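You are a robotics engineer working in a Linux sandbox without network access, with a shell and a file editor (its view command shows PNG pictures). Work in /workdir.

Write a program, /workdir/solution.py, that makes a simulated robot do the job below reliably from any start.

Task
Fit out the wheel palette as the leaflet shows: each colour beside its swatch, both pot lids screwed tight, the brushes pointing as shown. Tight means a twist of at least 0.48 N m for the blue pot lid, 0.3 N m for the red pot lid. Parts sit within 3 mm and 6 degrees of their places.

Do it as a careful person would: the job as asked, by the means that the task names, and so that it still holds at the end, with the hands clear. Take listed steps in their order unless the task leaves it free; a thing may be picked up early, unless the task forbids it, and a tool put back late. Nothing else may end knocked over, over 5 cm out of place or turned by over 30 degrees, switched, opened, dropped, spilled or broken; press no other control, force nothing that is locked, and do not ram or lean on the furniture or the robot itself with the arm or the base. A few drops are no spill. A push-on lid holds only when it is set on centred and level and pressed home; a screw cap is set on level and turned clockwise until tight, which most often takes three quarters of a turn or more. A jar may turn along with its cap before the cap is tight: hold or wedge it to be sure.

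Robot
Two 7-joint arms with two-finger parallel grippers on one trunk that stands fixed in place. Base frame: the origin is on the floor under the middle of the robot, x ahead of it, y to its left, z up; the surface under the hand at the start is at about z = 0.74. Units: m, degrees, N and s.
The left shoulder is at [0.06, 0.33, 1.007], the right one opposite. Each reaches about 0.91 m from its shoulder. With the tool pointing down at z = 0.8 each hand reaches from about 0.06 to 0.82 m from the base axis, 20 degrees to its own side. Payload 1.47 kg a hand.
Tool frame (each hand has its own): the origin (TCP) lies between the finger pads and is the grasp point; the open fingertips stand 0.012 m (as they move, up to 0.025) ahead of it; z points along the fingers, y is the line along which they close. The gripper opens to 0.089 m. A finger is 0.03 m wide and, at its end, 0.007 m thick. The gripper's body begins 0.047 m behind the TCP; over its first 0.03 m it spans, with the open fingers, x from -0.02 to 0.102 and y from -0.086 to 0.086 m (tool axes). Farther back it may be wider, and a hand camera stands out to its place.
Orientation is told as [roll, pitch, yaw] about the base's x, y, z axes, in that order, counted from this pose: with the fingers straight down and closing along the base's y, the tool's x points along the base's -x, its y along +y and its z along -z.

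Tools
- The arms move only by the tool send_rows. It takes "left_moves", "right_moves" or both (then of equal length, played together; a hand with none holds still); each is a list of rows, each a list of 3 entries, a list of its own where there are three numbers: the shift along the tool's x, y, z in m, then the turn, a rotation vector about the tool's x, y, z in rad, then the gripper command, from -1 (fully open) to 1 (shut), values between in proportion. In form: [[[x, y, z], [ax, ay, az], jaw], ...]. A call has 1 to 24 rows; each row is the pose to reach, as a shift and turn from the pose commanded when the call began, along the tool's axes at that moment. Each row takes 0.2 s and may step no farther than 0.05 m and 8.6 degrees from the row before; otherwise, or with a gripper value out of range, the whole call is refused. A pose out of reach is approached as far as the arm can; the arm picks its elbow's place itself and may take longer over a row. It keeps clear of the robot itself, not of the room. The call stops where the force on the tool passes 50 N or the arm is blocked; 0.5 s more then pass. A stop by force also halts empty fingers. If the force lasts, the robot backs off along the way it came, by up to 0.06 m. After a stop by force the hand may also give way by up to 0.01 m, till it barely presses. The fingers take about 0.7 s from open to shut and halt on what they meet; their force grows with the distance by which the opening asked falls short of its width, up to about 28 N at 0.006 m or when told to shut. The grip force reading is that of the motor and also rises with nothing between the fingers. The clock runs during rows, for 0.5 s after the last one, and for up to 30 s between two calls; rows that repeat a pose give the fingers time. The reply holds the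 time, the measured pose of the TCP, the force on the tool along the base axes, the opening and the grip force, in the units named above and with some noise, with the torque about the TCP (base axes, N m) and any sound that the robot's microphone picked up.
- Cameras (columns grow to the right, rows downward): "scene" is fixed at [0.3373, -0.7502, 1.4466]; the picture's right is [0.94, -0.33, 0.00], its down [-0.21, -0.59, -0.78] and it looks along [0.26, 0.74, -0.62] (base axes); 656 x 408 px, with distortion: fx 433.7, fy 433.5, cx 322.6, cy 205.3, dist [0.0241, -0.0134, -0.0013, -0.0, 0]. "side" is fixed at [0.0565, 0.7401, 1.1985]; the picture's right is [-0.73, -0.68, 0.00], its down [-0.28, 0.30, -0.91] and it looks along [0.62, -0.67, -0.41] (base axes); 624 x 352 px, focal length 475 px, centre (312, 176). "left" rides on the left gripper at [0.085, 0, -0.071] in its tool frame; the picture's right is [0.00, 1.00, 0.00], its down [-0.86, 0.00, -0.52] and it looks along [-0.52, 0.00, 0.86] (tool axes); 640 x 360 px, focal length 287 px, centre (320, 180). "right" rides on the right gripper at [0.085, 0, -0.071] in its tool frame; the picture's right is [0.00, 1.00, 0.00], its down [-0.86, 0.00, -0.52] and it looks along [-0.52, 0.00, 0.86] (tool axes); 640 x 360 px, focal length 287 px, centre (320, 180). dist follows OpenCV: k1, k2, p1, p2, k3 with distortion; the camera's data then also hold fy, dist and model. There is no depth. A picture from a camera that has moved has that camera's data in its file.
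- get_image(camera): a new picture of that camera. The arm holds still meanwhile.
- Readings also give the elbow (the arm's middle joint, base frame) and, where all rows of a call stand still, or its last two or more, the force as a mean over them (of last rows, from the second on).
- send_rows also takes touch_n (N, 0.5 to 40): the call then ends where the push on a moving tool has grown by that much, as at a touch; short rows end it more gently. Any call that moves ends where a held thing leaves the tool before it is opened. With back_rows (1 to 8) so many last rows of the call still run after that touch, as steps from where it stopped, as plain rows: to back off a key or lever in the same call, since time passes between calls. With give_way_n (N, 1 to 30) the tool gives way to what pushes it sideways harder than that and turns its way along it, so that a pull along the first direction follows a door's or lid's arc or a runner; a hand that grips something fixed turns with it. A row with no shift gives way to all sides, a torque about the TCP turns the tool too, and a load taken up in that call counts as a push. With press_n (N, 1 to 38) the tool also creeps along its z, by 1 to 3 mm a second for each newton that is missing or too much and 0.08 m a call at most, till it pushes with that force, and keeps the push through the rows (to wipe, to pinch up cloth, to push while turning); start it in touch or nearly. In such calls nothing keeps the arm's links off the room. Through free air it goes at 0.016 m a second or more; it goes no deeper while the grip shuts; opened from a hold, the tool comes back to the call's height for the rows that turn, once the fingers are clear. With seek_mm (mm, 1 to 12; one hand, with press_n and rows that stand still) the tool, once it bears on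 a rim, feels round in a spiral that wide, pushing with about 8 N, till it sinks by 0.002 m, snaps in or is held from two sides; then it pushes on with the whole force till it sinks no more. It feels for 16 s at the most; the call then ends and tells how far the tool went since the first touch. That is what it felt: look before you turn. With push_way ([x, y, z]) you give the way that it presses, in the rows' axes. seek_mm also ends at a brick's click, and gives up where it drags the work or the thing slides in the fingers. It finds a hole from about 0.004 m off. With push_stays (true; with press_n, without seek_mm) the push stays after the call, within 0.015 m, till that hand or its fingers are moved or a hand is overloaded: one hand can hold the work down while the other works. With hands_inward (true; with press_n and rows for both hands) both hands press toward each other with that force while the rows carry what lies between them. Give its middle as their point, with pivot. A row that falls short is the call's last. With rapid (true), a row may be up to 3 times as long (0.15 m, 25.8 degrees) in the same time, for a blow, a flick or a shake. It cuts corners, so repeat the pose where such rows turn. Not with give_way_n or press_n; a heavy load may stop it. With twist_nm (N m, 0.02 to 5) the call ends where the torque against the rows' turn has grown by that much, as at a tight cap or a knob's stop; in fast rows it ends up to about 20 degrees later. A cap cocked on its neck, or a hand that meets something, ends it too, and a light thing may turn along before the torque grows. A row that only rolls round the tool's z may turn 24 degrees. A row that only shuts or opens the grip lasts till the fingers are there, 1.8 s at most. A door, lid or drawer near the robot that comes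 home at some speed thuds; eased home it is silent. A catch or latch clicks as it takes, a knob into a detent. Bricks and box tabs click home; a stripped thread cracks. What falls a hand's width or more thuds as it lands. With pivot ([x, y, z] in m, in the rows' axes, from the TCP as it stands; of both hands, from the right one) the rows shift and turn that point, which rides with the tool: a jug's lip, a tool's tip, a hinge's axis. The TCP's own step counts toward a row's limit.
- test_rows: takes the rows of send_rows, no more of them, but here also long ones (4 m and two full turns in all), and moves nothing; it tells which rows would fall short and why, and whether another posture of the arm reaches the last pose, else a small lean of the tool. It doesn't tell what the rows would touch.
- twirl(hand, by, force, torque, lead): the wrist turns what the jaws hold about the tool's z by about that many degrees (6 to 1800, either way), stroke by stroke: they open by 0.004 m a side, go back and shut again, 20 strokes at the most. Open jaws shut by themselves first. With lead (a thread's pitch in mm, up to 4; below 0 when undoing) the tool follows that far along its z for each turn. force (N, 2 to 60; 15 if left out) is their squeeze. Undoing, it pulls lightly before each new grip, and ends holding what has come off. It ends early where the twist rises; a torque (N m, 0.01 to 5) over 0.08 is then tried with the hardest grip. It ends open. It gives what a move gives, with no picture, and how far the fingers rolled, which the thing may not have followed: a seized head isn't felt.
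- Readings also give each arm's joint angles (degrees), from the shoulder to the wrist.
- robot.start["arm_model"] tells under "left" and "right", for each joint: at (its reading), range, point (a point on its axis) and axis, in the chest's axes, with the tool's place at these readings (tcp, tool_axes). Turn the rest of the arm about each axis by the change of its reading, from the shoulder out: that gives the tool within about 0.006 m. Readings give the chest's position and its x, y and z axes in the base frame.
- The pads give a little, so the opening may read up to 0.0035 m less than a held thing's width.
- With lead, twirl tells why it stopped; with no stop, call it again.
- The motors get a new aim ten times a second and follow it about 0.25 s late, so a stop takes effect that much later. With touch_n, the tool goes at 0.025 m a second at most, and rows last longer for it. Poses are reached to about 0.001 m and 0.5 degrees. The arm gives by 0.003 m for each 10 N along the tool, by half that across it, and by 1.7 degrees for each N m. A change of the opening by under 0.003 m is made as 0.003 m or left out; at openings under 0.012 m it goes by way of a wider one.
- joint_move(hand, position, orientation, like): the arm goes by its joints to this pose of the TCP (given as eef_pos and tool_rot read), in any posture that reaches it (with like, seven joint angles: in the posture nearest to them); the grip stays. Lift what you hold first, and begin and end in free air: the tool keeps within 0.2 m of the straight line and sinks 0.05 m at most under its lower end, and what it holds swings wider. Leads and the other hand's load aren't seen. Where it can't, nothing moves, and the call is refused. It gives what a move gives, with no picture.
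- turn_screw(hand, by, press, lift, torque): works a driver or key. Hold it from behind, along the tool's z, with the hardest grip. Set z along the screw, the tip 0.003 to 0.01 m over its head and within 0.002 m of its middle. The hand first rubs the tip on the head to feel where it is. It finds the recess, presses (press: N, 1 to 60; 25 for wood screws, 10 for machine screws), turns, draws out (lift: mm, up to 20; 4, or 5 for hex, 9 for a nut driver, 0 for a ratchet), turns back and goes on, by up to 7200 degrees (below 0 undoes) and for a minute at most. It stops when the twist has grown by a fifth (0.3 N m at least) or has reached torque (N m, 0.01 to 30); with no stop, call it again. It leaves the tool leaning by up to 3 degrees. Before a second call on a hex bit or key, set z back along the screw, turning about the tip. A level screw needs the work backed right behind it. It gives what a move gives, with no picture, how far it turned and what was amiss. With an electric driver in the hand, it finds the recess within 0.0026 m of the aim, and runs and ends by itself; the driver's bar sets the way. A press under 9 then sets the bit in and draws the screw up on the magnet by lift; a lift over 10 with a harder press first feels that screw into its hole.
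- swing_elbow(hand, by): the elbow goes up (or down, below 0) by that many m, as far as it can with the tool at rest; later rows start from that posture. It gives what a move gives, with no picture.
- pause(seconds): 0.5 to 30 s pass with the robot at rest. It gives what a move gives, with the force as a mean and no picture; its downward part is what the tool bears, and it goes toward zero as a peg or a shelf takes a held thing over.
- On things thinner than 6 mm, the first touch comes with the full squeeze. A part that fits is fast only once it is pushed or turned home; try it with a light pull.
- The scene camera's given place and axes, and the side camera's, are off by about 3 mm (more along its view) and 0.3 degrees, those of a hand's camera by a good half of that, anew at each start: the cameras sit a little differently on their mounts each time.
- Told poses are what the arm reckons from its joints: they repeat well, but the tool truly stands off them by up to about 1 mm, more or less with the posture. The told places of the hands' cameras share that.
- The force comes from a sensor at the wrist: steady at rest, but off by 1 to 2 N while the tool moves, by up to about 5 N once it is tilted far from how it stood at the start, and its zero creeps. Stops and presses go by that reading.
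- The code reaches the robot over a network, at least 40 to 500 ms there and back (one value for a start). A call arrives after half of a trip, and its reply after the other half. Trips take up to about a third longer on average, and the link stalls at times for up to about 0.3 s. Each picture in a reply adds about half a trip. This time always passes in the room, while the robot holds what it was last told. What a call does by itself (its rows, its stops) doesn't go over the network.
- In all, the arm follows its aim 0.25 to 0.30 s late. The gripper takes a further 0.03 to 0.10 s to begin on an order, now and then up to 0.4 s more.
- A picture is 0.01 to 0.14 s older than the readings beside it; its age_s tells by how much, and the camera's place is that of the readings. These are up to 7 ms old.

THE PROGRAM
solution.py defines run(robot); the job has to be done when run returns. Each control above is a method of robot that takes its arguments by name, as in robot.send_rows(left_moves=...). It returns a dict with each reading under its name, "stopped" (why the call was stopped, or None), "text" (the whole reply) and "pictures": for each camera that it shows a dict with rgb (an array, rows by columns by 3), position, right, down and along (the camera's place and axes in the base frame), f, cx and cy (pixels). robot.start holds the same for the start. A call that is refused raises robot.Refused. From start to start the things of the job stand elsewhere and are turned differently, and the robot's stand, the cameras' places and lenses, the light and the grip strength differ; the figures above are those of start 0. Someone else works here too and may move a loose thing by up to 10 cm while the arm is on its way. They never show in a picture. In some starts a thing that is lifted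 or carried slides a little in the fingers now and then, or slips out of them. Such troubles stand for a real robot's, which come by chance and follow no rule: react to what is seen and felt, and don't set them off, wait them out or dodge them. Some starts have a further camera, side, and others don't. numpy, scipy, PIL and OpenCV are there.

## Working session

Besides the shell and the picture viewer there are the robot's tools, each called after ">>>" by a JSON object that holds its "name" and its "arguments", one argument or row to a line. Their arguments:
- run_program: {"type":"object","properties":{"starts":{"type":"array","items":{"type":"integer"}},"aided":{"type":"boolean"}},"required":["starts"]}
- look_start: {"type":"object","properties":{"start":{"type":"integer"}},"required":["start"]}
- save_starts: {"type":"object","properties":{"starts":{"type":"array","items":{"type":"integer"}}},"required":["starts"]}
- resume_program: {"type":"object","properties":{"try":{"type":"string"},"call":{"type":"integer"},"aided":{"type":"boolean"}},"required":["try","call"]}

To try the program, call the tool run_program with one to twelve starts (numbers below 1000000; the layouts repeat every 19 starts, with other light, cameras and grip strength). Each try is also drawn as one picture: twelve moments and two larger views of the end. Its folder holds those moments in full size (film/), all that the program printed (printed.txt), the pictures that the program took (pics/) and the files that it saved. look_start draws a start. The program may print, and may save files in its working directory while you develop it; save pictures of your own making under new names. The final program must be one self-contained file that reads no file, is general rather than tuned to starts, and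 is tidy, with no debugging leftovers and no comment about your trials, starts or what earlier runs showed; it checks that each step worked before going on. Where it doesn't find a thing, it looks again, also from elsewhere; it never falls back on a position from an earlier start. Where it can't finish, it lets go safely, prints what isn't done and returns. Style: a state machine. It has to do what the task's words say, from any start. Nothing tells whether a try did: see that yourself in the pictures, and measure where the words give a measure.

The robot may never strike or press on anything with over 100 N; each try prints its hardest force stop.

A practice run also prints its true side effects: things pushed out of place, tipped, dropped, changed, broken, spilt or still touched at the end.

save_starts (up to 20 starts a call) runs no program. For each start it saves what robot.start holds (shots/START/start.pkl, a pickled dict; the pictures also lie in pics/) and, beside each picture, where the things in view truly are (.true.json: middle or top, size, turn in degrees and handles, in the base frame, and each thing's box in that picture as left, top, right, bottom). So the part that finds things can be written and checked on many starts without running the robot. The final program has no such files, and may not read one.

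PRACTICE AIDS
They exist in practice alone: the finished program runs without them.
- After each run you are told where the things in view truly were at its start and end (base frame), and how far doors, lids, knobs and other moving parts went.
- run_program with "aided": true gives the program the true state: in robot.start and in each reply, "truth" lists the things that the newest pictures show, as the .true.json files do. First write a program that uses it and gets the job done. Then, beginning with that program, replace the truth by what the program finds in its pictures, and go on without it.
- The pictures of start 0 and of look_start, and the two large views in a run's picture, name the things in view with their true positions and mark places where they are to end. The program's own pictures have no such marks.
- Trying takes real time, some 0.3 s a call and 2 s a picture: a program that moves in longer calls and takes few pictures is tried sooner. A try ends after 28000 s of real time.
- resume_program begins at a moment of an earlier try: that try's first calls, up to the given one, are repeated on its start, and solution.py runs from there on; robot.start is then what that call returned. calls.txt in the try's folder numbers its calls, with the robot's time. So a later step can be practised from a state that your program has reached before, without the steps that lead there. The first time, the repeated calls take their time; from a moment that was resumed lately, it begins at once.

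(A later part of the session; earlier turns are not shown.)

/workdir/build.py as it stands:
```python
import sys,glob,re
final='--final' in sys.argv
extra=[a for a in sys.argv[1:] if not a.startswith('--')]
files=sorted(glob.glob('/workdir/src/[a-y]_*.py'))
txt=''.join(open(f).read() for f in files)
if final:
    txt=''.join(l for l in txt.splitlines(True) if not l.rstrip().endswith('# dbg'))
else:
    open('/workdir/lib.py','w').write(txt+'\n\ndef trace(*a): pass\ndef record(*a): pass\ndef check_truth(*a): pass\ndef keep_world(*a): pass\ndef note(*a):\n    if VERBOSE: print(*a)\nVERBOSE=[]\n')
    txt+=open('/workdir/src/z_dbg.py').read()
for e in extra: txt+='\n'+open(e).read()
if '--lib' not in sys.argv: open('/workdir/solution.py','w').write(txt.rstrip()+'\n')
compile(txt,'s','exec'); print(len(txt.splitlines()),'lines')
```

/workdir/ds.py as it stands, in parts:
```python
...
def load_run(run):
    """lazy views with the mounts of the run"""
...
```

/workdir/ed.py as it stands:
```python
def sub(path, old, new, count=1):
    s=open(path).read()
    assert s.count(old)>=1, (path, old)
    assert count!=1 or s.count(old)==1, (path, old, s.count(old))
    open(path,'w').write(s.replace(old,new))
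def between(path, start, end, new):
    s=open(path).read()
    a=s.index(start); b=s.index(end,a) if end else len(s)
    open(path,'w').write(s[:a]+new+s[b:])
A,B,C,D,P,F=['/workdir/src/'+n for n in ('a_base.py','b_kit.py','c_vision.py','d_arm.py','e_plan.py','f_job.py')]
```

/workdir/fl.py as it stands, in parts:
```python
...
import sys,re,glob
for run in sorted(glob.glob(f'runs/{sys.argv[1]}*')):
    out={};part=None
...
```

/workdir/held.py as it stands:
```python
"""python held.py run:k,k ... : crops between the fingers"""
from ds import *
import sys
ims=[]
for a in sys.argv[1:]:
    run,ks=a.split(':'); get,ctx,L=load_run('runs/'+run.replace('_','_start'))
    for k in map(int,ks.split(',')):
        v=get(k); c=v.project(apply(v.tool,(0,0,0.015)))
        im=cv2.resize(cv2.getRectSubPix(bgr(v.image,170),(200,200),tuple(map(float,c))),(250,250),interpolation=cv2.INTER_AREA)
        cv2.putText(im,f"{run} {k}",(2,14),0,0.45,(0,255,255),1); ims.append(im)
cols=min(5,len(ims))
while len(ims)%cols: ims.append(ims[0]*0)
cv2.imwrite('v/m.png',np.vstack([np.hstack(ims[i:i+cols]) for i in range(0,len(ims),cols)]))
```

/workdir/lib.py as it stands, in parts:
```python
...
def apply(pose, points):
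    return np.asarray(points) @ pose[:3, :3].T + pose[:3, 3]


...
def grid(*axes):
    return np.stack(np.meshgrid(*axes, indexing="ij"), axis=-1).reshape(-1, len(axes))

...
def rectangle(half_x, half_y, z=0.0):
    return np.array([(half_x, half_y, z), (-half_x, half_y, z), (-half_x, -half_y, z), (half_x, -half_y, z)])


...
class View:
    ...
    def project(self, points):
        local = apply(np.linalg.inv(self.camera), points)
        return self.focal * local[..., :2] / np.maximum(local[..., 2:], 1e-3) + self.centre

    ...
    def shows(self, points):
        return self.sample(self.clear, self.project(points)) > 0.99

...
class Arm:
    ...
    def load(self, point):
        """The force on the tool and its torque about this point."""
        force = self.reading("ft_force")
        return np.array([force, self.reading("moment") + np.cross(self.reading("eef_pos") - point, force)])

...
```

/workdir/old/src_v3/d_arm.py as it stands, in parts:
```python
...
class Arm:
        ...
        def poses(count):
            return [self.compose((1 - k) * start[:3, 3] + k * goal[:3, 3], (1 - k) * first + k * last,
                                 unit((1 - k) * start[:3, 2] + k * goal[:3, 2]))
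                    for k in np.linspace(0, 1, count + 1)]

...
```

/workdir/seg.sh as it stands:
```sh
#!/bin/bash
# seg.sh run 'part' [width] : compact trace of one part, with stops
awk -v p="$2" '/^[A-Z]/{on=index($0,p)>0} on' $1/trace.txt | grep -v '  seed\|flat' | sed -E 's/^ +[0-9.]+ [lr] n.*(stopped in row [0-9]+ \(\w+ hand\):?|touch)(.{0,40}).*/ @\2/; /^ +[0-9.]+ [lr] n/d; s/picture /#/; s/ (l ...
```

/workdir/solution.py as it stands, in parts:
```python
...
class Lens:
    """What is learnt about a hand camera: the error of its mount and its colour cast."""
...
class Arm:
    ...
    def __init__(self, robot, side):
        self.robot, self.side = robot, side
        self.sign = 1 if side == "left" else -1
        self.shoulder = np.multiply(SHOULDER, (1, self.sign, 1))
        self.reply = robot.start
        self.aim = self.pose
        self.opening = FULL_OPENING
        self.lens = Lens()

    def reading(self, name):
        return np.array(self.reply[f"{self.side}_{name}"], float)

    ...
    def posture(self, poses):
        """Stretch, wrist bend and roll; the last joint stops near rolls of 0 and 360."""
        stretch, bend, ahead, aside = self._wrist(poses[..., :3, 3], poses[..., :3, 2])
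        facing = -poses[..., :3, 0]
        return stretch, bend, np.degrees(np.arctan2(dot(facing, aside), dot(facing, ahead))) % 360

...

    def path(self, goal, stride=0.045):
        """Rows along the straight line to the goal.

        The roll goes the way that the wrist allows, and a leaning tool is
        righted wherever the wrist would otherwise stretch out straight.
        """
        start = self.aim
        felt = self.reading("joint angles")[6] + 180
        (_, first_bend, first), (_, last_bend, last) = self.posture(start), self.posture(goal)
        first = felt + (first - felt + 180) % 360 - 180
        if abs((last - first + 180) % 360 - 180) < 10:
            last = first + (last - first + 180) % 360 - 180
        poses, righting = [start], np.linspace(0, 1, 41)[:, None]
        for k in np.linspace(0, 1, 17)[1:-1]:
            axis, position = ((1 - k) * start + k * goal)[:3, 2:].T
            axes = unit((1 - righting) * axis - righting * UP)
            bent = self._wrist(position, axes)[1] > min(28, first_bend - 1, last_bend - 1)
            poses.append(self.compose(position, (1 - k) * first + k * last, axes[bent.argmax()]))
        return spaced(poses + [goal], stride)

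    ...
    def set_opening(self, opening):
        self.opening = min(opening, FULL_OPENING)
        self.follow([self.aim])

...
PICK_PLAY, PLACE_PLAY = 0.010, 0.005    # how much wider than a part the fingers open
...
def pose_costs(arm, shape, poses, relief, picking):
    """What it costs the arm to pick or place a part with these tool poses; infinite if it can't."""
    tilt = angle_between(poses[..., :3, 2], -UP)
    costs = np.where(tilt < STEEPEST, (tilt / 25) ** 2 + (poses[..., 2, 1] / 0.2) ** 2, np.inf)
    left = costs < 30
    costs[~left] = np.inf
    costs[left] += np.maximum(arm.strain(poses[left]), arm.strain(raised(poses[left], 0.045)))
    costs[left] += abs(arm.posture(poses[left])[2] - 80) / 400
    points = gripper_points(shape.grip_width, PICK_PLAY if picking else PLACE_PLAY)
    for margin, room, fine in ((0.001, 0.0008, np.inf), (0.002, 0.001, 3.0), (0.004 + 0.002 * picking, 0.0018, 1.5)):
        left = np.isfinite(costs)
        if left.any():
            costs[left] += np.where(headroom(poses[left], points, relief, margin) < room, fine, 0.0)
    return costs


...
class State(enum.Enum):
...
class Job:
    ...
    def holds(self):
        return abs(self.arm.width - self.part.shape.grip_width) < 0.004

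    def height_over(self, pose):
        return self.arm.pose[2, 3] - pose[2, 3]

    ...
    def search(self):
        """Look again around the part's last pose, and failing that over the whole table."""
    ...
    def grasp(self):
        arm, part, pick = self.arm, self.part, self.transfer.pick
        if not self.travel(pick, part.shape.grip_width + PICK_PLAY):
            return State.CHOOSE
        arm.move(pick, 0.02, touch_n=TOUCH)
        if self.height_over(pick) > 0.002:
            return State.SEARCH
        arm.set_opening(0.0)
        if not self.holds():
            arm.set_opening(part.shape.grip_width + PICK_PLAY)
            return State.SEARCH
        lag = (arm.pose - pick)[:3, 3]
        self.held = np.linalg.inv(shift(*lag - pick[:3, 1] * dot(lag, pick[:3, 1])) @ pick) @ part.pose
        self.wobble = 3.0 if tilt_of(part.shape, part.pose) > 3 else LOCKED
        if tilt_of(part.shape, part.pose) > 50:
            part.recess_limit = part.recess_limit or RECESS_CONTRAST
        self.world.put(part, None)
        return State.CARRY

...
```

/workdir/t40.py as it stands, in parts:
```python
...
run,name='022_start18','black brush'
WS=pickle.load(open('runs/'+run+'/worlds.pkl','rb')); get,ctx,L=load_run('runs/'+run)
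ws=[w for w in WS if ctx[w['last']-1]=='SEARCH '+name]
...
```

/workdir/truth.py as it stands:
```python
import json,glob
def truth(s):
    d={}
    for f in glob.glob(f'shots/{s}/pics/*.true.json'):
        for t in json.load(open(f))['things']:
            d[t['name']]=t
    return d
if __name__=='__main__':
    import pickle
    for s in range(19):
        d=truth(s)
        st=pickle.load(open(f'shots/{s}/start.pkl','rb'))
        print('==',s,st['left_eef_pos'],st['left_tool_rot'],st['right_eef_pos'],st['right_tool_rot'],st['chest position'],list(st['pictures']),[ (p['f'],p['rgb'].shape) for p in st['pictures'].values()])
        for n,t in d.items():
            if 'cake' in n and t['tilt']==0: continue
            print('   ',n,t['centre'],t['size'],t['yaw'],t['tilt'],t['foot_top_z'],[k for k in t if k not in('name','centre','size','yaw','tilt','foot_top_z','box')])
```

>>> {"name": "run_program", "arguments": {
  "starts": [4,8,13,17,18,22],
  "aided": true
}}

```text
start 4: the program ran to its end; ended at 1880 s after 863 calls; force stops 0; side effects: none; picture: runs/023_start4/film.png
truly, at the start (base frame, m): wheel palette middle [0.623, -0.2, 0.765], turned -90.0 degrees; green colour cake middle [0.544, 0.158, 0.756], turned -111.0 degrees; pink colour cake middle [0.468, -0.019, 0.756], turned 24.0 degrees; black colour cake middle [0.359, 0.171, 0.748], turned 122.0 degrees; yellow colour cake middle [0.667, 0.096, 0.756], turned -130.0 degrees; blue colour cake middle [0.563, 0.089, 0.756], turned 90.0 degrees; brown colour cake middle [0.563, 0.023, 0.756], turned 90.0 degrees; red colour cake middle [0.685, 0.204, 0.753], turned 136.0 degrees; grey colour cake middle [0.755, 0.201, 0.754], turned 130.0 degrees; teal colour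 cake middle [0.659, 0.038, 0.756], turned -2.0 degrees; orange colour cake middle [0.619, 0.167, 0.756], turned -40.0 degrees; beige colour cake middle [0.726, 0.103, 0.756], turned 118.0 degrees; purple colour cake middle [0.742, 0.026, 0.756], turned 131.0 degrees; mixing cup middle [0.728, -0.56, 0.759], turned 90.0 degrees; masking tape roll middle [0.613, -0.578, 0.757], turned 133.0 degrees; blue water pot middle [0.728, -0.413, 0.77], turned -90.0 degrees
truly, at the end (base frame, m): wheel palette middle [0.623, -0.2, 0.765], turned -90.0 degrees; green colour cake middle [0.552, -0.1, 0.77], turned -128.0 degrees; pink colour cake middle [0.623, -0.224, 0.77], turned -66.0 degrees; black colour cake middle [0.696, -0.1, 0.77], turned 81.0 degrees; yellow colour cake middle [0.707, -0.142, 0.77], turned -81.0 degrees; blue colour cake middle [0.551, -0.183, 0.77], turned 65.0 degrees; brown colour cake middle [0.623, -0.059, 0.77], turned 85.0 degrees; red colour cake middle [0.665, -0.214, 0.77], turned 126.0 degrees; grey colour cake middle [0.665, -0.069, 0.77], turned 172.0 degrees; teal colour cake middle [0.54, -0.141, 0.77], turned 91.0 degrees; orange colour cake middle [0.695, -0.183, 0.77], turned 179.0 degrees; beige colour cake middle [0.581, -0.07, 0.77], turned 138.0 degrees; purple colour cake middle [0.582, -0.214, 0.77], turned 111.0 degrees; mixing cup middle [0.623, -0.141, 0.773], turned -155.0 degrees; masking tape roll middle [0.624, -0.277, 0.771], turned 166.0 degrees; blue water pot middle [0.695, -0.278, 0.784], turned -91.0 degrees
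The palette is fitted out.

start 8: the program ran to its end; ended at 2659 s after 1406 calls; force stops 0; side effects: none; picture: runs/023_start8/film.png
truly, at the start (base frame, m): wheel palette middle [0.648, -0.041, 0.765], turned 86.0 degrees; green colour cake middle [0.549, 0.353, 0.753], turned 88.0 degrees; pink colour cake middle [0.437, 0.285, 0.754], turned -158.0 degrees; black colour cake middle [0.373, 0.123, 0.748], turned -146.0 degrees; yellow colour cake middle [0.573, 0.253, 0.756], turned -132.0 degrees; blue colour cake middle [0.696, 0.356, 0.752], turned 158.0 degrees; brown colour cake middle [0.563, 0.173, 0.756], turned 90.0 degrees; red colour cake middle [0.772, 0.334, 0.753], turned 99.0 degrees; grey colour cake middle [0.605, 0.316, 0.756], turned 82.0 degrees; teal colour cake middle [0.633, 0.173, 0.756], turned 90.0 degrees; orange colour cake middle [0.755, 0.208, 0.756], turned 100.0 degrees; beige colour cake middle [0.653, 0.295, 0.756], turned 85.0 degrees; purple colour cake middle [0.703, 0.173, 0.756], turned 90.0 degrees; mixing cup middle [0.729, -0.441, 0.759], turned -97.0 degrees; masking tape roll middle [0.426, -0.225, 0.753], turned 164.0 degrees; blue water pot middle [0.728, -0.263, 0.77], turned -90.0 degrees
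truly, at the end (base frame, m): wheel palette middle [0.648, -0.041, 0.765], turned 86.0 degrees; green colour cake middle [0.713, -0.145, 0.77], turned 93.0 degrees; pink colour cake middle [0.65, -0.015, 0.77], turned 142.0 degrees; black colour cake middle [0.57, -0.135, 0.77], turned -180.0 degrees; yellow colour cake middle [0.561, -0.093, 0.77], turned -160.0 degrees; blue colour cake middle [0.719, -0.062, 0.77], turned 62.0 degrees; brown colour cake middle [0.638, -0.182, 0.77], turned 10.0 degrees; red colour cake middle [0.608, -0.025, 0.77], turned 23.0 degrees; grey colour cake middle [0.598, -0.167, 0.77], turned 126.0 degrees; teal colour cake middle [0.727, -0.105, 0.77], turned 126.0 degrees; orange colour cake middle [0.575, -0.052, 0.77], turned -113.0 degrees; beige colour cake middle [0.68, -0.174, 0.77], turned -8.0 degrees; purple colour cake middle [0.691, -0.03, 0.77], turned 161.0 degrees; mixing cup middle [0.645, -0.099, 0.773], turned 81.0 degrees; masking tape roll middle [0.653, 0.036, 0.771], turned -150.0 degrees; blue water pot middle [0.581, 0.042, 0.784], turned -95.0 degrees
The palette is fitted out.

start 13: the program ran to its end; ended at 1522 s after 834 calls; force stops 0; side effects: none; picture: runs/023_start13/film.png
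truly, at the start (base frame, m): wheel palette middle [0.623, -0.1, 0.765], turned -90.0 degrees; green colour cake middle [0.359, 0.043, 0.748], turned -9.0 degrees; pink colour cake middle [0.412, 0.043, 0.748], turned 178.0 degrees; black colour cake middle [0.465, 0.067, 0.756], turned 3.0 degrees; yellow colour cake middle [0.573, 0.284, 0.756], turned 170.0 degrees; blue colour cake middle [0.563, 0.189, 0.756], turned 90.0 degrees; brown colour cake middle [0.579, 0.104, 0.756], turned -121.0 degrees; red colour cake middle [0.631, 0.304, 0.753], turned 125.0 degrees; grey colour cake middle [0.659, 0.205, 0.756], turned -26.0 degrees; teal colour cake middle [0.633, 0.123, 0.756], turned 90.0 degrees; orange colour cake middle [0.729, 0.293, 0.756], turned -41.0 degrees; beige colour cake middle [0.739, 0.181, 0.756], turned 58.0 degrees; purple colour cake middle [0.727, 0.125, 0.756], turned 150.0 degrees; mixing cup middle [0.728, -0.46, 0.759], turned 90.0 degrees; masking tape roll middle [0.436, -0.454, 0.755], turned -101.0 degrees; blue water pot middle [0.728, -0.313, 0.77], turned -90.0 degrees
truly, at the end (base frame, m): wheel palette middle [0.623, -0.1, 0.765], turned -90.0 degrees; green colour cake middle [0.55, -0.001, 0.77], turned -24.0 degrees; pink colour cake middle [0.622, -0.125, 0.77], turned 157.0 degrees; black colour cake middle [0.695, 0.0, 0.77], turned 74.0 degrees; yellow colour cake middle [0.706, -0.042, 0.77], turned -150.0 degrees; blue colour cake middle [0.551, -0.083, 0.77], turned 55.0 degrees; brown colour cake middle [0.623, 0.041, 0.77], turned -126.0 degrees; red colour cake middle [0.664, -0.114, 0.77], turned 38.0 degrees; grey colour cake middle [0.664, 0.029, 0.77], turned 9.0 degrees; teal colour cake middle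 [0.54, -0.042, 0.77], turned 102.0 degrees; orange colour cake middle [0.695, -0.083, 0.77], turned 16.0 degrees; beige colour cake middle [0.582, 0.03, 0.77], turned 38.0 degrees; purple colour cake middle [0.581, -0.114, 0.77], turned 104.0 degrees; mixing cup middle [0.623, -0.042, 0.773], turned 123.0 degrees; masking tape roll middle [0.623, -0.178, 0.771], turned 33.0 degrees; blue water pot middle [0.694, -0.178, 0.784], turned -91.0 degrees
The palette is fitted out.

start 17: the program ran to its end; ended at 1329 s after 694 calls; force stops 0; side effects: none; picture: runs/023_start17/film.png
truly, at the start (base frame, m): wheel palette middle [0.673, -0.05, 0.765], turned -90.0 degrees; green colour cake middle [0.509, 0.311, 0.756], turned -166.0 degrees; pink colour cake middle [0.485, 0.093, 0.753], turned 121.0 degrees; black colour cake middle [0.566, 0.283, 0.756], turned -120.0 degrees; yellow colour cake middle [0.649, 0.333, 0.756], turned 27.0 degrees; blue colour cake middle [0.627, 0.223, 0.756], turned -163.0 degrees; brown colour cake middle [0.613, 0.173, 0.756], turned 90.0 degrees; red colour cake middle [0.762, 0.306, 0.756], turned 165.0 degrees; grey colour cake middle [0.707, 0.296, 0.756], turned 124.0 degrees; teal colour cake middle [0.683, 0.173, 0.756], turned 90.0 degrees; orange colour cake middle [0.74, 0.355, 0.753], turned 9.0 degrees; beige colour cake middle [0.778, 0.244, 0.756], turned 143.0 degrees; purple colour cake middle [0.753, 0.173, 0.756], turned 90.0 degrees; mixing cup middle [0.753, -0.447, 0.759], turned -169.0 degrees; masking tape roll middle [0.65, -0.516, 0.749], turned -152.0 degrees; blue water pot middle [0.778, -0.263, 0.77], turned -90.0 degrees
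truly, at the end (base frame, m): wheel palette middle [0.673, -0.049, 0.765], turned -90.0 degrees; green colour cake middle [0.601, 0.05, 0.77], turned 169.0 degrees; pink colour cake middle [0.673, -0.074, 0.77], turned 104.0 degrees; black colour cake middle [0.745, 0.05, 0.77], turned -87.0 degrees; yellow colour cake middle [0.756, 0.008, 0.77], turned 1.0 degrees; blue colour cake middle [0.601, -0.033, 0.77], turned -133.0 degrees; brown colour cake middle [0.672, 0.091, 0.77], turned 27.0 degrees; red colour cake middle [0.714, -0.064, 0.77], turned 176.0 degrees; grey colour cake middle [0.715, 0.08, 0.77], turned -176.0 degrees; teal colour cake middle [0.59, 0.008, 0.77], turned 95.0 degrees; orange colour cake middle [0.745, -0.034, 0.77], turned -106.0 degrees; beige colour cake middle [0.632, 0.08, 0.77], turned 23.0 degrees; purple colour cake middle [0.631, -0.063, 0.77], turned 59.0 degrees; mixing cup middle [0.673, 0.008, 0.773], turned -130.0 degrees; masking tape roll middle [0.673, -0.127, 0.771], turned -112.0 degrees; blue water pot middle [0.745, -0.127, 0.784], turned -91.0 degrees
The palette is fitted out.

start 18: the program ran to its end; ended at 1384 s after 778 calls; force stops 0; side effects: none; picture: runs/023_start18/film.png
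truly, at the start (base frame, m): wheel palette middle [0.673, -0.05, 0.765], turned -90.0 degrees; green colour cake middle [0.426, 0.047, 0.748], turned -113.0 degrees; pink colour cake middle [0.43, 0.121, 0.748], turned 54.0 degrees; black colour cake middle [0.484, 0.323, 0.753], turned -3.0 degrees; yellow colour cake middle [0.613, 0.305, 0.756], turned 90.0 degrees; blue colour cake middle [0.625, 0.214, 0.756], turned -25.0 degrees; brown colour cake middle [0.729, 0.19, 0.756], turned 80.0 degrees; red colour cake middle [0.692, 0.354, 0.753], turned -110.0 degrees; grey colour cake middle [0.683, 0.239, 0.756], turned 90.0 degrees; teal colour cake middle [0.811, 0.342, 0.756], turned 64.0 degrees; orange colour cake middle [0.753, 0.305, 0.756], turned 90.0 degrees; beige colour cake middle [0.78, 0.248, 0.756], turned -60.0 degrees; purple colour cake middle [0.8, 0.19, 0.756], turned -120.0 degrees; mixing cup middle [0.778, -0.41, 0.759], turned 90.0 degrees; masking tape roll middle [0.674, -0.498, 0.749], turned 159.0 degrees; blue water pot middle [0.778, -0.263, 0.77], turned -90.0 degrees
truly, at the end (base frame, m): wheel palette middle [0.673, -0.049, 0.765], turned -90.0 degrees; green colour cake middle [0.601, 0.05, 0.77], turned -131.0 degrees; pink colour cake middle [0.673, -0.074, 0.77], turned 64.0 degrees; black colour cake middle [0.745, 0.051, 0.77], turned 119.0 degrees; yellow colour cake middle [0.756, 0.009, 0.77], turned -41.0 degrees; blue colour cake middle [0.601, -0.033, 0.77], turned 60.0 degrees; brown colour cake middle [0.673, 0.092, 0.77], turned 65.0 degrees; red colour cake middle [0.715, -0.063, 0.77], turned 172.0 degrees; grey colour cake middle [0.715, 0.081, 0.77], turned 120.0 degrees; teal colour cake middle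 [0.59, 0.008, 0.77], turned -26.0 degrees; orange colour cake middle [0.745, -0.033, 0.77], turned -62.0 degrees; beige colour cake middle [0.632, 0.081, 0.77], turned -175.0 degrees; purple colour cake middle [0.632, -0.064, 0.77], turned -125.0 degrees; mixing cup middle [0.673, 0.009, 0.773], turned 133.0 degrees; masking tape roll middle [0.673, -0.127, 0.771], turned -153.0 degrees; blue water pot middle [0.746, -0.127, 0.784], turned -90.0 degrees
The palette is fitted out.

start 22: the program ran to its end; ended at 2398 s after 1131 calls; force stops 0; side effects: none; picture: runs/023_start22/film.png
truly, at the start (base frame, m): wheel palette middle [0.623, -0.05, 0.765], turned -90.0 degrees; green colour cake middle [0.33, 0.052, 0.748], turned -99.0 degrees; pink colour cake middle [0.379, 0.123, 0.748], turned -158.0 degrees; black colour cake middle [0.483, -0.122, 0.756], turned 105.0 degrees; yellow colour cake middle [0.651, 0.267, 0.756], turned 75.0 degrees; blue colour cake middle [0.563, 0.239, 0.756], turned 90.0 degrees; brown colour cake middle [0.574, 0.148, 0.756], turned 99.0 degrees; red colour cake middle [0.759, 0.277, 0.756], turned -25.0 degrees; grey colour cake middle [0.608, 0.218, 0.756], turned 7.0 degrees; teal colour cake middle [0.707, 0.284, 0.756], turned 66.0 degrees; orange colour cake middle [0.683, 0.188, 0.756], turned 85.0 degrees; beige colour cake middle [0.642, 0.353, 0.753], turned -102.0 degrees; purple colour cake middle [0.749, 0.211, 0.756], turned -179.0 degrees; mixing cup middle [0.728, -0.41, 0.759], turned 90.0 degrees; masking tape roll middle [0.428, -0.243, 0.754], turned -2.0 degrees; blue water pot middle [0.728, -0.263, 0.77], turned -90.0 degrees
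truly, at the end (base frame, m): wheel palette middle [0.623, -0.05, 0.765], turned -90.0 degrees; green colour cake middle [0.551, 0.05, 0.77], turned -57.0 degrees; pink colour cake middle [0.623, -0.074, 0.77], turned -120.0 degrees; black colour cake middle [0.696, 0.05, 0.77], turned 146.0 degrees; yellow colour cake middle [0.707, 0.008, 0.77], turned 144.0 degrees; blue colour cake middle [0.551, -0.033, 0.77], turned 59.0 degrees; brown colour cake middle [0.624, 0.091, 0.77], turned 109.0 degrees; red colour cake middle [0.665, -0.064, 0.77], turned -44.0 degrees; grey colour cake middle [0.665, 0.08, 0.77], turned 23.0 degrees; teal colour cake middle [0.541, 0.008, 0.77], turned 61.0 degrees; orange colour cake middle [0.695, -0.033, 0.77], turned -176.0 degrees; beige colour cake middle [0.582, 0.08, 0.77], turned -126.0 degrees; purple colour cake middle [0.582, -0.064, 0.77], turned 123.0 degrees; mixing cup middle [0.624, 0.008, 0.773], turned 85.0 degrees; masking tape roll middle [0.623, -0.127, 0.771], turned 136.0 degrees; blue water pot middle [0.695, -0.128, 0.784], turned -91.0 degrees
The palette is fitted out.
```

```bash
cd /workdir; export OMP_NUM_THREADS=1 OPENBLAS_NUM_THREADS=1; python build.py --final; cp -r src old/src_v7; cat an.py | head -40; python an.py 023 | cut -c1-260 | head -80
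```

```text
1828 lines
"""Short report of what was unusual in runs."""
import sys,re,glob,collections
def report(run):
    L=[l.rstrip() for l in open(run+'/trace.txt')]
    st=collections.OrderedDict(); part=None; cur=None; out=[]
    for l in L:
        if l[:1].isupper():
            s,_,part=re.sub(r' \d+ \d+$','',l).partition(' '); cur=s
            if s in('DROP','SEARCH','SET_ASIDE','LOST','FIND_PALETTE','INSPECT','PLAN','REACH_LID','ALIGN'): st.setdefault(part,[]).append({'DROP':'DROP','SEARCH':'S','SET_ASIDE':'ASIDE','LOST':'LOST','FIND_PALETTE':'FINDPAL','INSPECT':'I','PLAN':'P','REACH_LID':'R','ALIGN':'a'}[s])
        m=re.match(r'\s+gap (\S+)',l)
        if m: st.setdefault(part,[]).append(m.group(1))
        m=re.match(r'\s+plan (\w)\w+ (\d) (\S+)',l)
        if m and (m.group(2)=='0' or float(m.group(3))>6): st[part].append(f"{'via' if m.group(2)=='0' else 'c'}{m.group(3)}")
        m=re.match(r'\s+stroke (\S+) (\S+)',l)
        if m and float(m.group(2))>0: st[part].append(f'T{m.group(1)}:{m.group(2)}')
        if cur=='INSPECT' and l.strip().startswith('found'): out.append('insp:'+re.sub(r'array|np\.\w+|[ ()\[\]]+',' ',l).strip())
    for p,ev in st.items():
        if p and not(len(ev)==3 and ev[:2]==['P','a'] and abs(float(ev[2]))<1.6): out.append(p.replace(' cake','')+':'+' '.join(ev))
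    F=[float(x) for l in L for x in re.findall(r' w0\.04[67]\d* (\S+)',l)]
    nf=[l.split('found ')[1].replace(' None','') for l in L[:next((i for i,l in enumerate(L) if l.startswith('CHOOSE')),0)] if 'found' in l and 'None' in l]
    pr=open(run+'/printed.txt').read().strip()[-150:]
    print(run.split('/')[-1],f'grip {max(F or [0]):.0f}',('unseen '+','.join(nf)) if nf else '','|',' | '.join(out),'||',pr)
for a in sys.argv[1:]:
    for r in sorted(glob.glob(f'runs/{a}*'),key=lambda r:int(r.split('start')[1].split('_')[0])): report(r)
023_start4 grip 29  | orange:P DROP LOST S P a 0.5 | red:P via0.9 a -0.1 P a 0.2 | pink:P DROP LOST S P a 4.0 -0.1 | purple:P DROP LOST S P a 0.1 | teal:P DROP LOST S P via14.7 a -1.6 S P a ASIDE P via17.3 a 0.1 S P via11.7 a -0.6 S P a -0.1 | grey:P DROP LOST
023_start8 grip 28  | insp:found red brush   0.7487, 0.078 , 0.7781 , 2, 0.74, 0 | red:P via6.1 a 0.2 P a -0.0 | orange:P DROP LOST S P a ASIDE P via17.3 a 0.5 S P via11.7 a -0.6 S P a 0.1 | yellow:P a 3.8 -0.1 | blue:P DROP LOST S P a 0.2 | green:P via0.8 a 0
023_start13 grip 29  | orange:P DROP LOST S P a -0.2 | pink:P DROP LOST S P a ASIDE P via17.3 a 1.7 S P via14.7 a 0.1 S P a -0.1 | blue:P DROP LOST S P a 0.1 | black:P DROP LOST S P a 0.1 | mixing cup:P DROP LOST S P a 0.0 | blue pot:P DROP LOST S P a 8.0 7.9 
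023_start17 grip 29  | yellow:P DROP LOST S P via18.2 a -0.6 S P a ASIDE P via17.4 a ASIDE S P via14.1 a -0.7 S P c6.1 a -0.1 | orange:P c6.1 a -0.7 | red:P c6.5 DROP LOST S P c6.4 a -0.2 | purple:P S P a -0.2 | black:P DROP LOST S P a -0.1 | brown:P DROP LOSTTraceback (most recent call last):
  File "/workdir/an.py", line 24, in <module>
    for r in sorted(glob.glob(f'runs/{a}*'),key=lambda r:int(r.split('start')[1].split('_')[0])): report(r)
                                                                                                  ~~~~~~^^^
  File "/workdir/an.py", line 13, in report
    if m and (m.group(2)=='0' or float(m.group(3))>6): st[part].append(f"{'via' if m.group(2)=='0' else 'c'}{m.group(3)}")
                                                       ~~^^^^^^
KeyError: 'brown cake'
```

```bash
cd /workdir; export OMP_NUM_THREADS=1 OPENBLAS_NUM_THREADS=1; sed -i "s/st\[part\]\.append(f\"{'via'/st.setdefault(part,[]).append(f\"{'via'/; s/'REACH_LID','ALIGN'): st/'REACH_LID','ALIGN','MAKE_ROOM'): st/; s/'ALIGN':'a'}/'ALIGN':'a','MAKE_ROOM':'ROOM'}/" an.py; python an.py 023 | sed 's/DROP LOST/D/g; s/ | /\n   /g' | awk 'length($0)>48 || /start/' | cut -c1-420
cat > fin.py <<'E'
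"""python fin.py NNN : the last inspection pictures of runs, cut to the palette"""
from ds import *
import sys
ims=[]
for run in sorted(glob.glob(f'runs/{sys.argv[1]}*'),key=lambda r:int(r.split('start')[1])):
    get,ctx,L=load_run(run); w=pickle.load(open(run+'/worlds.pkl','rb'))[-1]
    V=[get(k) for k in range(w['last']-w['count'],w['last'])]
    corners=apply(w['palette'],rectangle(.19,.13,.01)); v=max(V,key=lambda v:v.shows(apply(w['palette'],grid(np.linspace(-.16,.16,9),np.linspace(-.1,.1,7),[.02]))).sum())
    H=cv2.getPerspectiveTransform(v.project(corners).astype(np.float32),np.float32([(570,0),(0,0),(0,390),(570,390)]))
    im=cv2.warpPerspective(cv2.imread(v.file),H,(570,390),flags=cv2.INTER_CUBIC); cv2.putText(im,run[5:],(4,16),0,.5,(0,255,255),1); ims.append(im)
while len(ims)%3: ims.append(ims[0]*0)
cv2.imwrite('v/m.png',np.vstack([np.hstack(ims[i:i+3]) for i in range(0,len(ims),3)]))
E
python fin.py 023
```

```text
023_start4 grip 29 
   teal:P D S P via14.7 a -1.6 S P a ASIDE P via17.3 a 0.1 S P via11.7 a -0.6 S P a -0.1
   grey:P D S P a ASIDE P via17.3 a 0.7 S P via10.2 a 0.3 S P a 0.0
   black brush:P D S P a 0.3 I || The palette is fitted out.
023_start8 grip 28 
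   insp:found red brush   0.7487, 0.078 , 0.7781 , 2, 0.74, 0
   orange:P D S P a ASIDE P via17.3 a 0.5 S P via11.7 a -0.6 S P a 0.1
   brown:P D S P a ASIDE P via17.3 a 0.6 S P via15.7 a -0.6 S P a 0.1
   mixing cup:P D S P a 0.1 via0.2 a 0.3 P LOST S P a 1.0
   red pot:P D S P via12.5 LOST S P via17.3 S P via16.5 S P via17.3 S P via16.5 S P via17.4 a a a -11.9 S P a 7.8 0.1
   tape roll:P D S P a 0.3 via0.2 a -0.1 P a 14.5 17.0 16.9 14.7 17.0 a 14.3 17.1 16.9 17.0 15.1 a 14.6 16.8 16.9 13.9 14.4 ASIDE a -2.8 P a 0.0 I
   black brush:P D S P c6.3 S P c6.3 S P c6.3 S P S P S P c7.2 S P c8.5 S P c8.6 S P c8.6 S P P ROOM P a 3.5
   red brush:P D S P S P S P ROOM P via10.3 a -3.7 S P a 0.3 P via8.0 a -1.0 S P a 0.4 I || The palette is fitted out.
023_start13 grip 29 
   pink:P D S P a ASIDE P via17.3 a 1.7 S P via14.7 a 0.1 S P a -0.1
   blue pot:P D S P a 8.0 7.9 8.1 7.9 7.8 ASIDE a 0.1 P a -0.0
   red pot:P D S P a 7.9 7.9 7.6 7.7 7.7 ASIDE a 0.2 P a 7.8 7.3 0.1
   red brush:P D S P via6.9 a -3.2 S P a 0.8 I || The palette is fitted out.
023_start17 grip 29 
   yellow:P D S P via18.2 a -0.6 S P a ASIDE P via17.4 a ASIDE S P via14.1 a -0.7 S P c6.1 a -0.1
   black brush:P D S P a 0.2 I || The palette is fitted out.
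023_start18 grip 28 
   orange:P c6.7 D S P S P S P ROOM P via24.4 a -1.6 S P c6.7 a -0.1
   black brush:P D S P a 6.3 -0.2 I || The palette is fitted out.
023_start22 grip 28 
   pink:P D S P S P S P ROOM P via25.9 a -0.1 S P via11.1 a -1.4 S P S P a -0.1
   green:P D S P a 4.9 6.0 5.2 5.4 5.9 ASIDE a -0.2 P a 5.2 6.1 4.7 5.4 0.8
   blue pot:P a 7.7 7.4 8.1 8.1 7.7 a 7.1 6.7 -0.7
   red lid:S P D S P c6.1 a ASIDE P via17.6 a 0.7 S P via11.0 a -2.0 S P a -0.0 R T536:0.45
   red brush:P D S P via6.8 a -2.2 S P S P ROOM S P a 0.6
   black brush:P D S P S P S P S I || The palette is fitted out.
```

View /workdir/v/m.png

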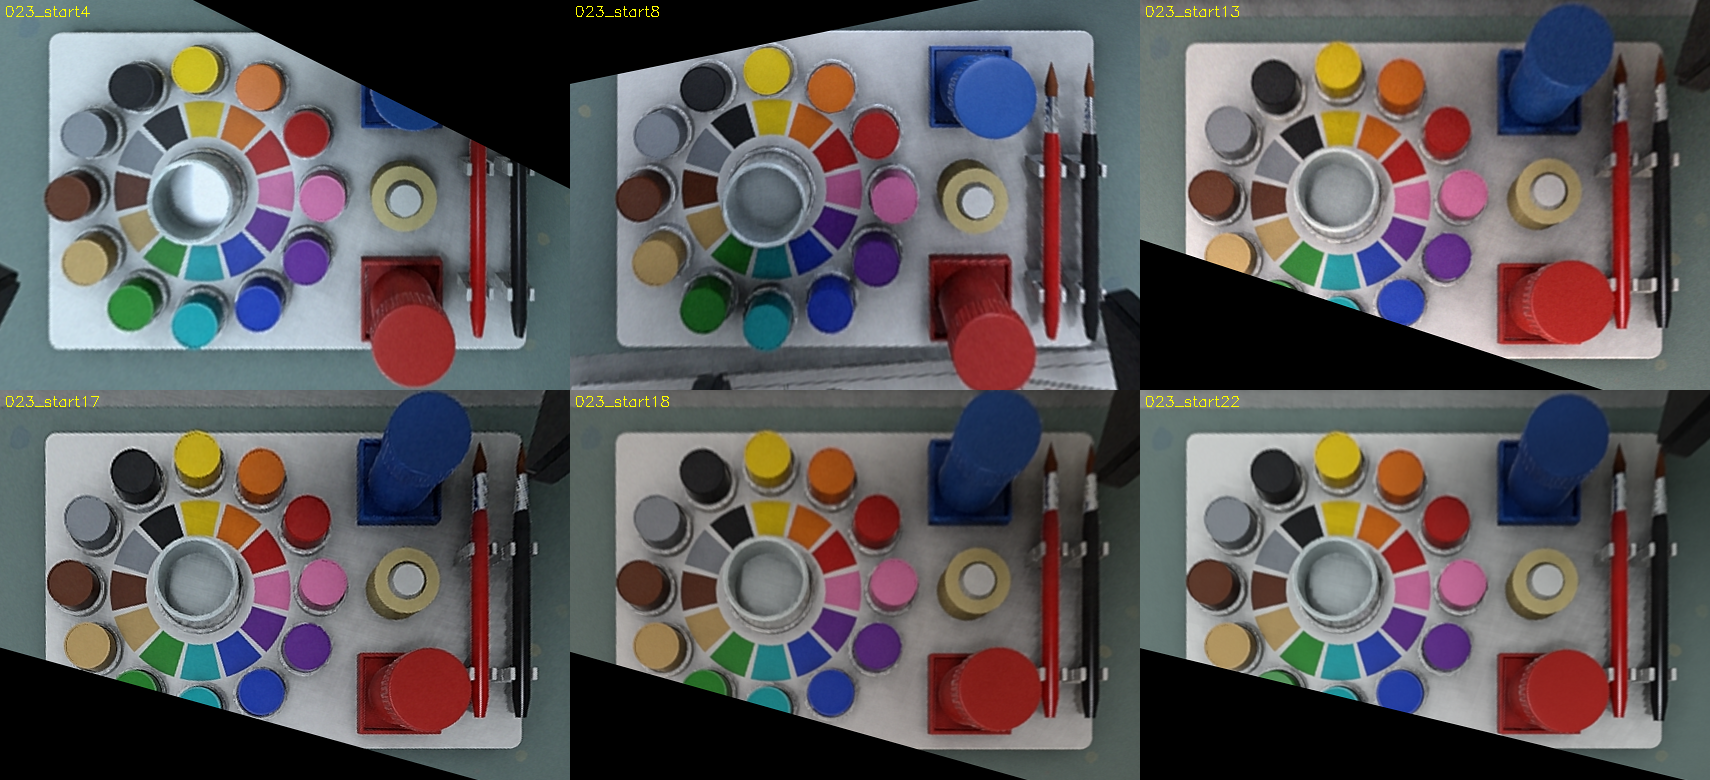

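```bash
cd /workdir; export OMP_NUM_THREADS=1 OPENBLAS_NUM_THREADS=1; python t14.py 023 2>&1 | cut -c1-200; show(){ awk -v p="$2" '/^[A-Z]/{on=index($0,p)>0; st=$1} on && st=="GRASP"' runs/023_start$1/trace.txt | sed -E 's/ +[0-9.]+ [lr] n([0-9]+) \[(.*)\] \[.*miss (\[[^]]*\]).* F(\[[^]]*\]) M.* w([0-9.]+) ([0-9.]+) st.* J [-0-9]+ [-0-9]+ [-0-9]+(.{0,40}).*/n\1 \3 F\4 w\5 \7/' | tr -s ' ' | tr '\n' '|' | sed 's/GRASP/\n/g' | awk -F'|' '{print $(NF-3),"|",$(NF-2),"|",$(NF-1)}' 2>/dev/null | cut -c1-230; }; show 8 'black brush' 2>&1| tail -n +2 | head -12; echo; awk '/^[A-Z]/{on=index($0,"red pot")>0; st=$1} on && st=="GRASP"' runs/023_start8/trace.txt | grep -c . ; ./seg.sh runs/023_start8 'red pot' 200 | head -20
```

```text
Traceback (most recent call last):
  File "/workdir/t14.py", line 18, in <module>
    f,q=fit_part(BRUSH,p.pose,S,W.relief(without=p),(0.01,0.01,0.005,3,3,3),(6,5)+FINE)
                                ~~~~~~~~^^^^^^^^^^^
TypeError: World.relief() got an unexpected keyword argument 'without'

29
APPROACH| #132| sight .71 .1 -.1 2.4| plan right 1 2.8 15 15
DROP 1 9
SEARCH| #133| #134| #135| pal .8 .4 -.4 -.1| found .6733 -.3121 .7693 96 .71 0| found blue pot .7229 -.2422 .7705 0 .7 0| found blue lid .6372 -.345 .7542 0 .84 0
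APPROACH| #136| sight .79 -.3 .5 .6| plan right 0 12.5 56 14
CARRY| @ the held thing left the tool; the comma
SEARCH| #137| #138| #139| found None| found blue lid .6313 -.3489 .7542 0 .65 0| #140| #141| #142| #143| #144| #145| #146| #147| #148| #149| #150| #151| #152| #153| pal .83 -.1 .2 .09| found .6657 -.3
APPROACH| #154| sight .47 -.8 .6 .6| plan right 0 17.3 55 14
GRASP| @ the force on the tool changed by as muc
SEARCH| #155| #156| #157| found .6648 -.3099 .7712 101 .6 0
APPROACH| #158| sight .58 -.4 .3 .4| plan right 0 16.5 55 19
GRASP| @ the force on the tool changed by as muc
SEARCH| #159| #160| #161| found .6663 -.311 .776 100 .44 0
APPROACH| #162| sight .52 -.6 .6 .5| plan right 0 17.3 55 22
GRASP| @ the force on the tool changed by as muc
SEARCH| #163| #164| #165| pal .86 . -.7 .0| found .665 -.3102 .7703 101 .59 0
APPROACH| #166| sight .56 -.2 .6 .5| plan right 0 16.5 55 20
SEARCH| #167| #168| #169| pal .85 -.2 .1 .01| found .6648 -.3102 .77 100 .68 0
APPROACH| #177| sight .66 -.1 .2 .5| plan right 0 17.4 56 22
ALIGN| #178| held .32 .8 . . .3 2. .52 -.4 .4 -7. 11.1 .3
ALIGN| #179| held .49 .4 . -. 1.5 -1.2 .57 -10.3 -.4 -10.1 9.4 .9
```

```bash
cd /workdir; export OMP_NUM_THREADS=1 OPENBLAS_NUM_THREADS=1; sed -i 's/relief(without=/relief(/' t*.py ds.py held.py; python build.py --lib; python t14.py 023 2>&1 | cut -c1-200; ./seg.sh runs/023_start8 'black brush' 160 | head -14; awk '/^[A-Z]/{on=index($0,"black brush")>0; st=$1} on && st=="GRASP"' runs/023_start8/trace.txt | sed -E 's/ st0.*J [-0-9]+ [-0-9]+ [-0-9]+//; s/ M\[[^]]*\]//' | cut -c1-210 | sed -n 5,16p
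```

```text
1909 lines
runs/023_start13
   red brush q0.72 uvz [-0.5 -0.5  0.2] ang 0.3
   black brush q0.73 uvz [-0.3  0.   0.5] ang 0.6
   {'[0.0, 1.0]': (289, 0.77), '[0.0, 0.0]': (95, 0.3)}
runs/023_start17
   red brush q0.73 uvz [-0.7 -0.2  0. ] ang 0.3
   black brush q0.74 uvz [ 0.4 -0.1 -0.2] ang 0.2
   {'[0.0, 1.0]': (273, 0.44), '[0.0, 0.0]': (89, 0.17)}
runs/023_start18
   red brush q0.73 uvz [-0.9 -0.3  0.4] ang 0.3
   black brush q0.71 uvz [-1.  -0.5  0.3] ang 0.1
   {'[0.0, 1.0]': (278, 0.62), '[0.0, 0.0]': (95, 0.76)}
runs/023_start22
   red brush q0.56 uvz [ 0.4  0.1 -0.3] ang 0.1
   black brush q0.55 uvz [ 0.6 -2.  -0.2] ang 0.0
   {'[0.0, 1.0]': (257, 0.3), '[0.0, 0.0]': (92, -0.02)}
runs/023_start4
   red brush q0.73 uvz [-0.4  0.1  0.4] ang 0.1
   black brush q0.76 uvz [-0.4  0.1  0.5] ang 0.2
   {'[0.0, 1.0]': (317, 0.79), '[0.0, 0.0]': (95, 0.63)}
runs/023_start8
   red brush q0.75 uvz [ 0.8 -0.2 -0.2] ang 0.5
   black brush q0.80 uvz [-0.  -0.9 -0.4] ang 0.5
   {'[-0.014, 1.0]': (9, 1.19), '[0.0, 0.0]': (118, 0.41), '[0.0, 1.0]': (227, 0.51)}
APPROACH| #202| sight .74 -.4 .1 .3| plan right 1 2.2 10 14
DROP 10 12
SEARCH| #203| #204| #205| pal .81 .2 -.2 .0| found .6163 .0264 .7737 2 .64 0
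APPROACH| #206| sight .68 -.2 .6 .4| plan left 1 6.3 5 0
GRASP| @ the force on the tool changed by as muc
SEARCH| #207| #208| #209| pal .85 -. .4 -.03| found .6164 .0267 .7742 2 .67 0
APPROACH| #210| sight .67 -.3 .2 .2| plan left 1 6.3 5 0
GRASP| @ the force on the tool changed by as muc
SEARCH| #211| #212| #213| pal .83 . -. -.02| found .6163 .0265 .7747 2 .66 0
APPROACH| #214| sight .68 .4 .3 .3| plan left 1 6.3 5 0
GRASP| @ the force on the tool changed by as muc
SEARCH| #215| #216| #217| pal .84 -.1 -.2 .0| found .6163 .0264 .7745 2 .67 0
APPROACH| #218| sight .66 .6 .7 .4| plan left 1 5.6 15 5
GRASP| @ the force on the tool changed by as muc
GRASP black brush
   1892.8 l n3 [0.6213, 0.0142, 0.8472] [4.6, -2.2, 104.8] miss [-0.1  0.4  0.1] 0.4 F[-1.4, 0.6, -0.1] w0.0196 0.1   
   1895.8 l n3 [0.6221, 0.0131, 0.7993] [4.3, -2.1, 104.9] miss [ 0.7 -0.7  4.6] 0.4 F[-1.0, 0.5, 1.0] w0.0196 0.0 {'touch_n': 5.0} stopped in row 3 (left hand): the force on the tool changed by as much as was 
GRASP black brush
   1914.6 l n3 [0.6216, 0.0144, 0.847] [4.8, -2.0, 105.2] miss [ 0.1  0.2 -0.1] 0.5 F[-1.0, 0.8, 0.0] w0.0196 0.0   
   1917.6 l n3 [0.6218, 0.0133, 0.7995] [5.0, -1.6, 105.2] miss [ 0.3 -0.9  4.4] 0.3 F[-1.7, 0.9, 1.1] w0.0196 0.1 {'touch_n': 5.0} stopped in row 3 (left hand): the force on the tool changed by as much as was 
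GRASP black brush
   1936.0 l n4 [0.6224, 0.0141, 0.8471] [4.9, -2.2, 105.2] miss [0.3 0.2 0.1] 0.2 F[-1.4, 0.8, -0.1] w0.0199 0.1   
   1939.0 l n3 [0.6226, 0.0131, 0.7996] [4.9, -2.2, 105.2] miss [ 0.5 -0.8  4.1] 0.2 F[-0.9, 0.6, 0.1] w0.0199 0.1 {'touch_n': 5.0} stopped in row 3 (left hand): the force on the tool changed by as much as was 
GRASP black brush
   1957.1 l n3 [0.6245, 0.0168, 0.8458] [15.0, 2.7, 106.5] miss [-0.1  0.5  0.1] 0.2 F[-1.2, 1.0, -0.2] w0.0203 0.1   
   1960.0 l n3 [0.6251, 0.0164, 0.8032] [14.9, 2.7, 106.5] miss [0.5 0.1 8.5] 0.2 F[-0.8, 0.6, 0.1] w0.0203 0.1 {'touch_n': 5.0} stopped in row 3 (left hand): the force on the tool changed by as much as was ask
```

```bash
cd /workdir; export OMP_NUM_THREADS=1 OPENBLAS_NUM_THREADS=1; python - <<'E'
from ed import *
sub(D,'''        self.lens = Lens()

''','''        self.lens = Lens()
        self.misses = []          # tool poses at which a grasp has just failed

''')
sub(D,'''    def path(self, goal''','''    def mistrust(self, poses):
        """A cost for grasps that resemble those that have just failed."""
        cost = np.zeros(len(poses))
        for miss in self.misses:
            apart = np.sum(((poses - miss)[:, :3, 2:] / (0.3, 0.01)) ** 2, axis=(1, 2))
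            cost += 6 * np.exp(-apart - 5 * (1 - (poses[:, :3, 1] @ miss[:3, 1]) ** 2))
        return cost

    def path(self, goal''')
sub(P,'''    costs[left] += abs(arm.posture(poses[left])[2] - 80) / 400
''','''    costs[left] += abs(arm.posture(poses[left])[2] - 80) / 400 + picking * arm.mistrust(poses[left])
''')
sub(F,'''        if self.height_over(pick) > 0.002:
            return State.SEARCH
        arm.set_opening(0.0)
        if not self.holds():
            arm.set_opening(part.shape.grip_width + PICK_PLAY)
            return State.SEARCH
        lag''','''        arm.misses.append(pick)
        if self.height_over(pick) > 0.002:
            return State.SEARCH
        arm.set_opening(0.0)
        if not self.holds():
            arm.set_opening(part.shape.grip_width + PICK_PLAY)
            return State.SEARCH
        arm.misses.clear()
        lag''')
E
python build.py --final; awk 'length>125{print FILENAME": "FNR": "length}' solution.py; python -m pyflakes solution.py 2>&1 | head; python - <<'E'
import ast,re,collections
src=open('/workdir/solution.py').read(); t=ast.parse(src)
names=collections.Counter(re.findall(r'[A-Za-z_]\w*',src))
print([n for n,c in names.items() if c==1 and (re.search(r'^\s*(def|class) %s\b'%n,src,re.M) or re.search(r'^(\w+, )*%s\b.*='%n,src,re.M) or re.search(r'self\.%s\b.*='%n,src) or re.search(r'import.*\b%s\b'%n,src))])
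for f in ast.walk(t):
    if isinstance(f,ast.FunctionDef):
        st={n.id for n in ast.walk(f) if isinstance(n,ast.Name) and isinstance(n.ctx,ast.Store)}|{a.arg for a in f.args.args}
        ld={n.id for n in ast.walk(f) if isinstance(n,ast.Name) and isinstance(n.ctx,ast.Load)}
        if st-ld-{'_'}: print(f.name,st-ld-{'_'})
print(re.findall(r'.*\b(?:note|trace|record|check_truth|keep_world|dbg)\b.*',src))
E
```

```text
1839 lines
solution.py: 826: 128
solution.py: 827: 127
solution.py: 955: 129
python3.13: No module named pyflakes
['numpy', '__post_init__']
[]
```

```bash
cd /workdir; export OMP_NUM_THREADS=1 OPENBLAS_NUM_THREADS=1; awk 'length>120{print FNR": "length": "$0}' solution.py
```

```text
813: 121:     starts = [scan(shape, resting(shape, level, height), views, relief, grid(steps, steps, [0.0])) for height in heights]
826: 128:     starts = [scan(shape, resting(shape, turn_on_spot(shape, base, lean), lowest), views[:2], relief, shifts) for lean in leans]
827: 127:     leaning = best_of(rate(part, start, views, relief, (0.01, 0.01, 0.004, 12, 12, 12 if tilt_of(shape, start) > 45 else spin))
955: 129:     tones = np.log(view.sample(view.image, view.project(apply(pose, points))) @ unit(np.square(part.colour)) + 0.02).mean(axis=1)
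1200: 121:                 tips += [(turn(UP * spin) @ shift(z=grip) @ turn((0, lean, 0)) @ TOOL_DOWN @ shift(aside, 0, past), cost)
```

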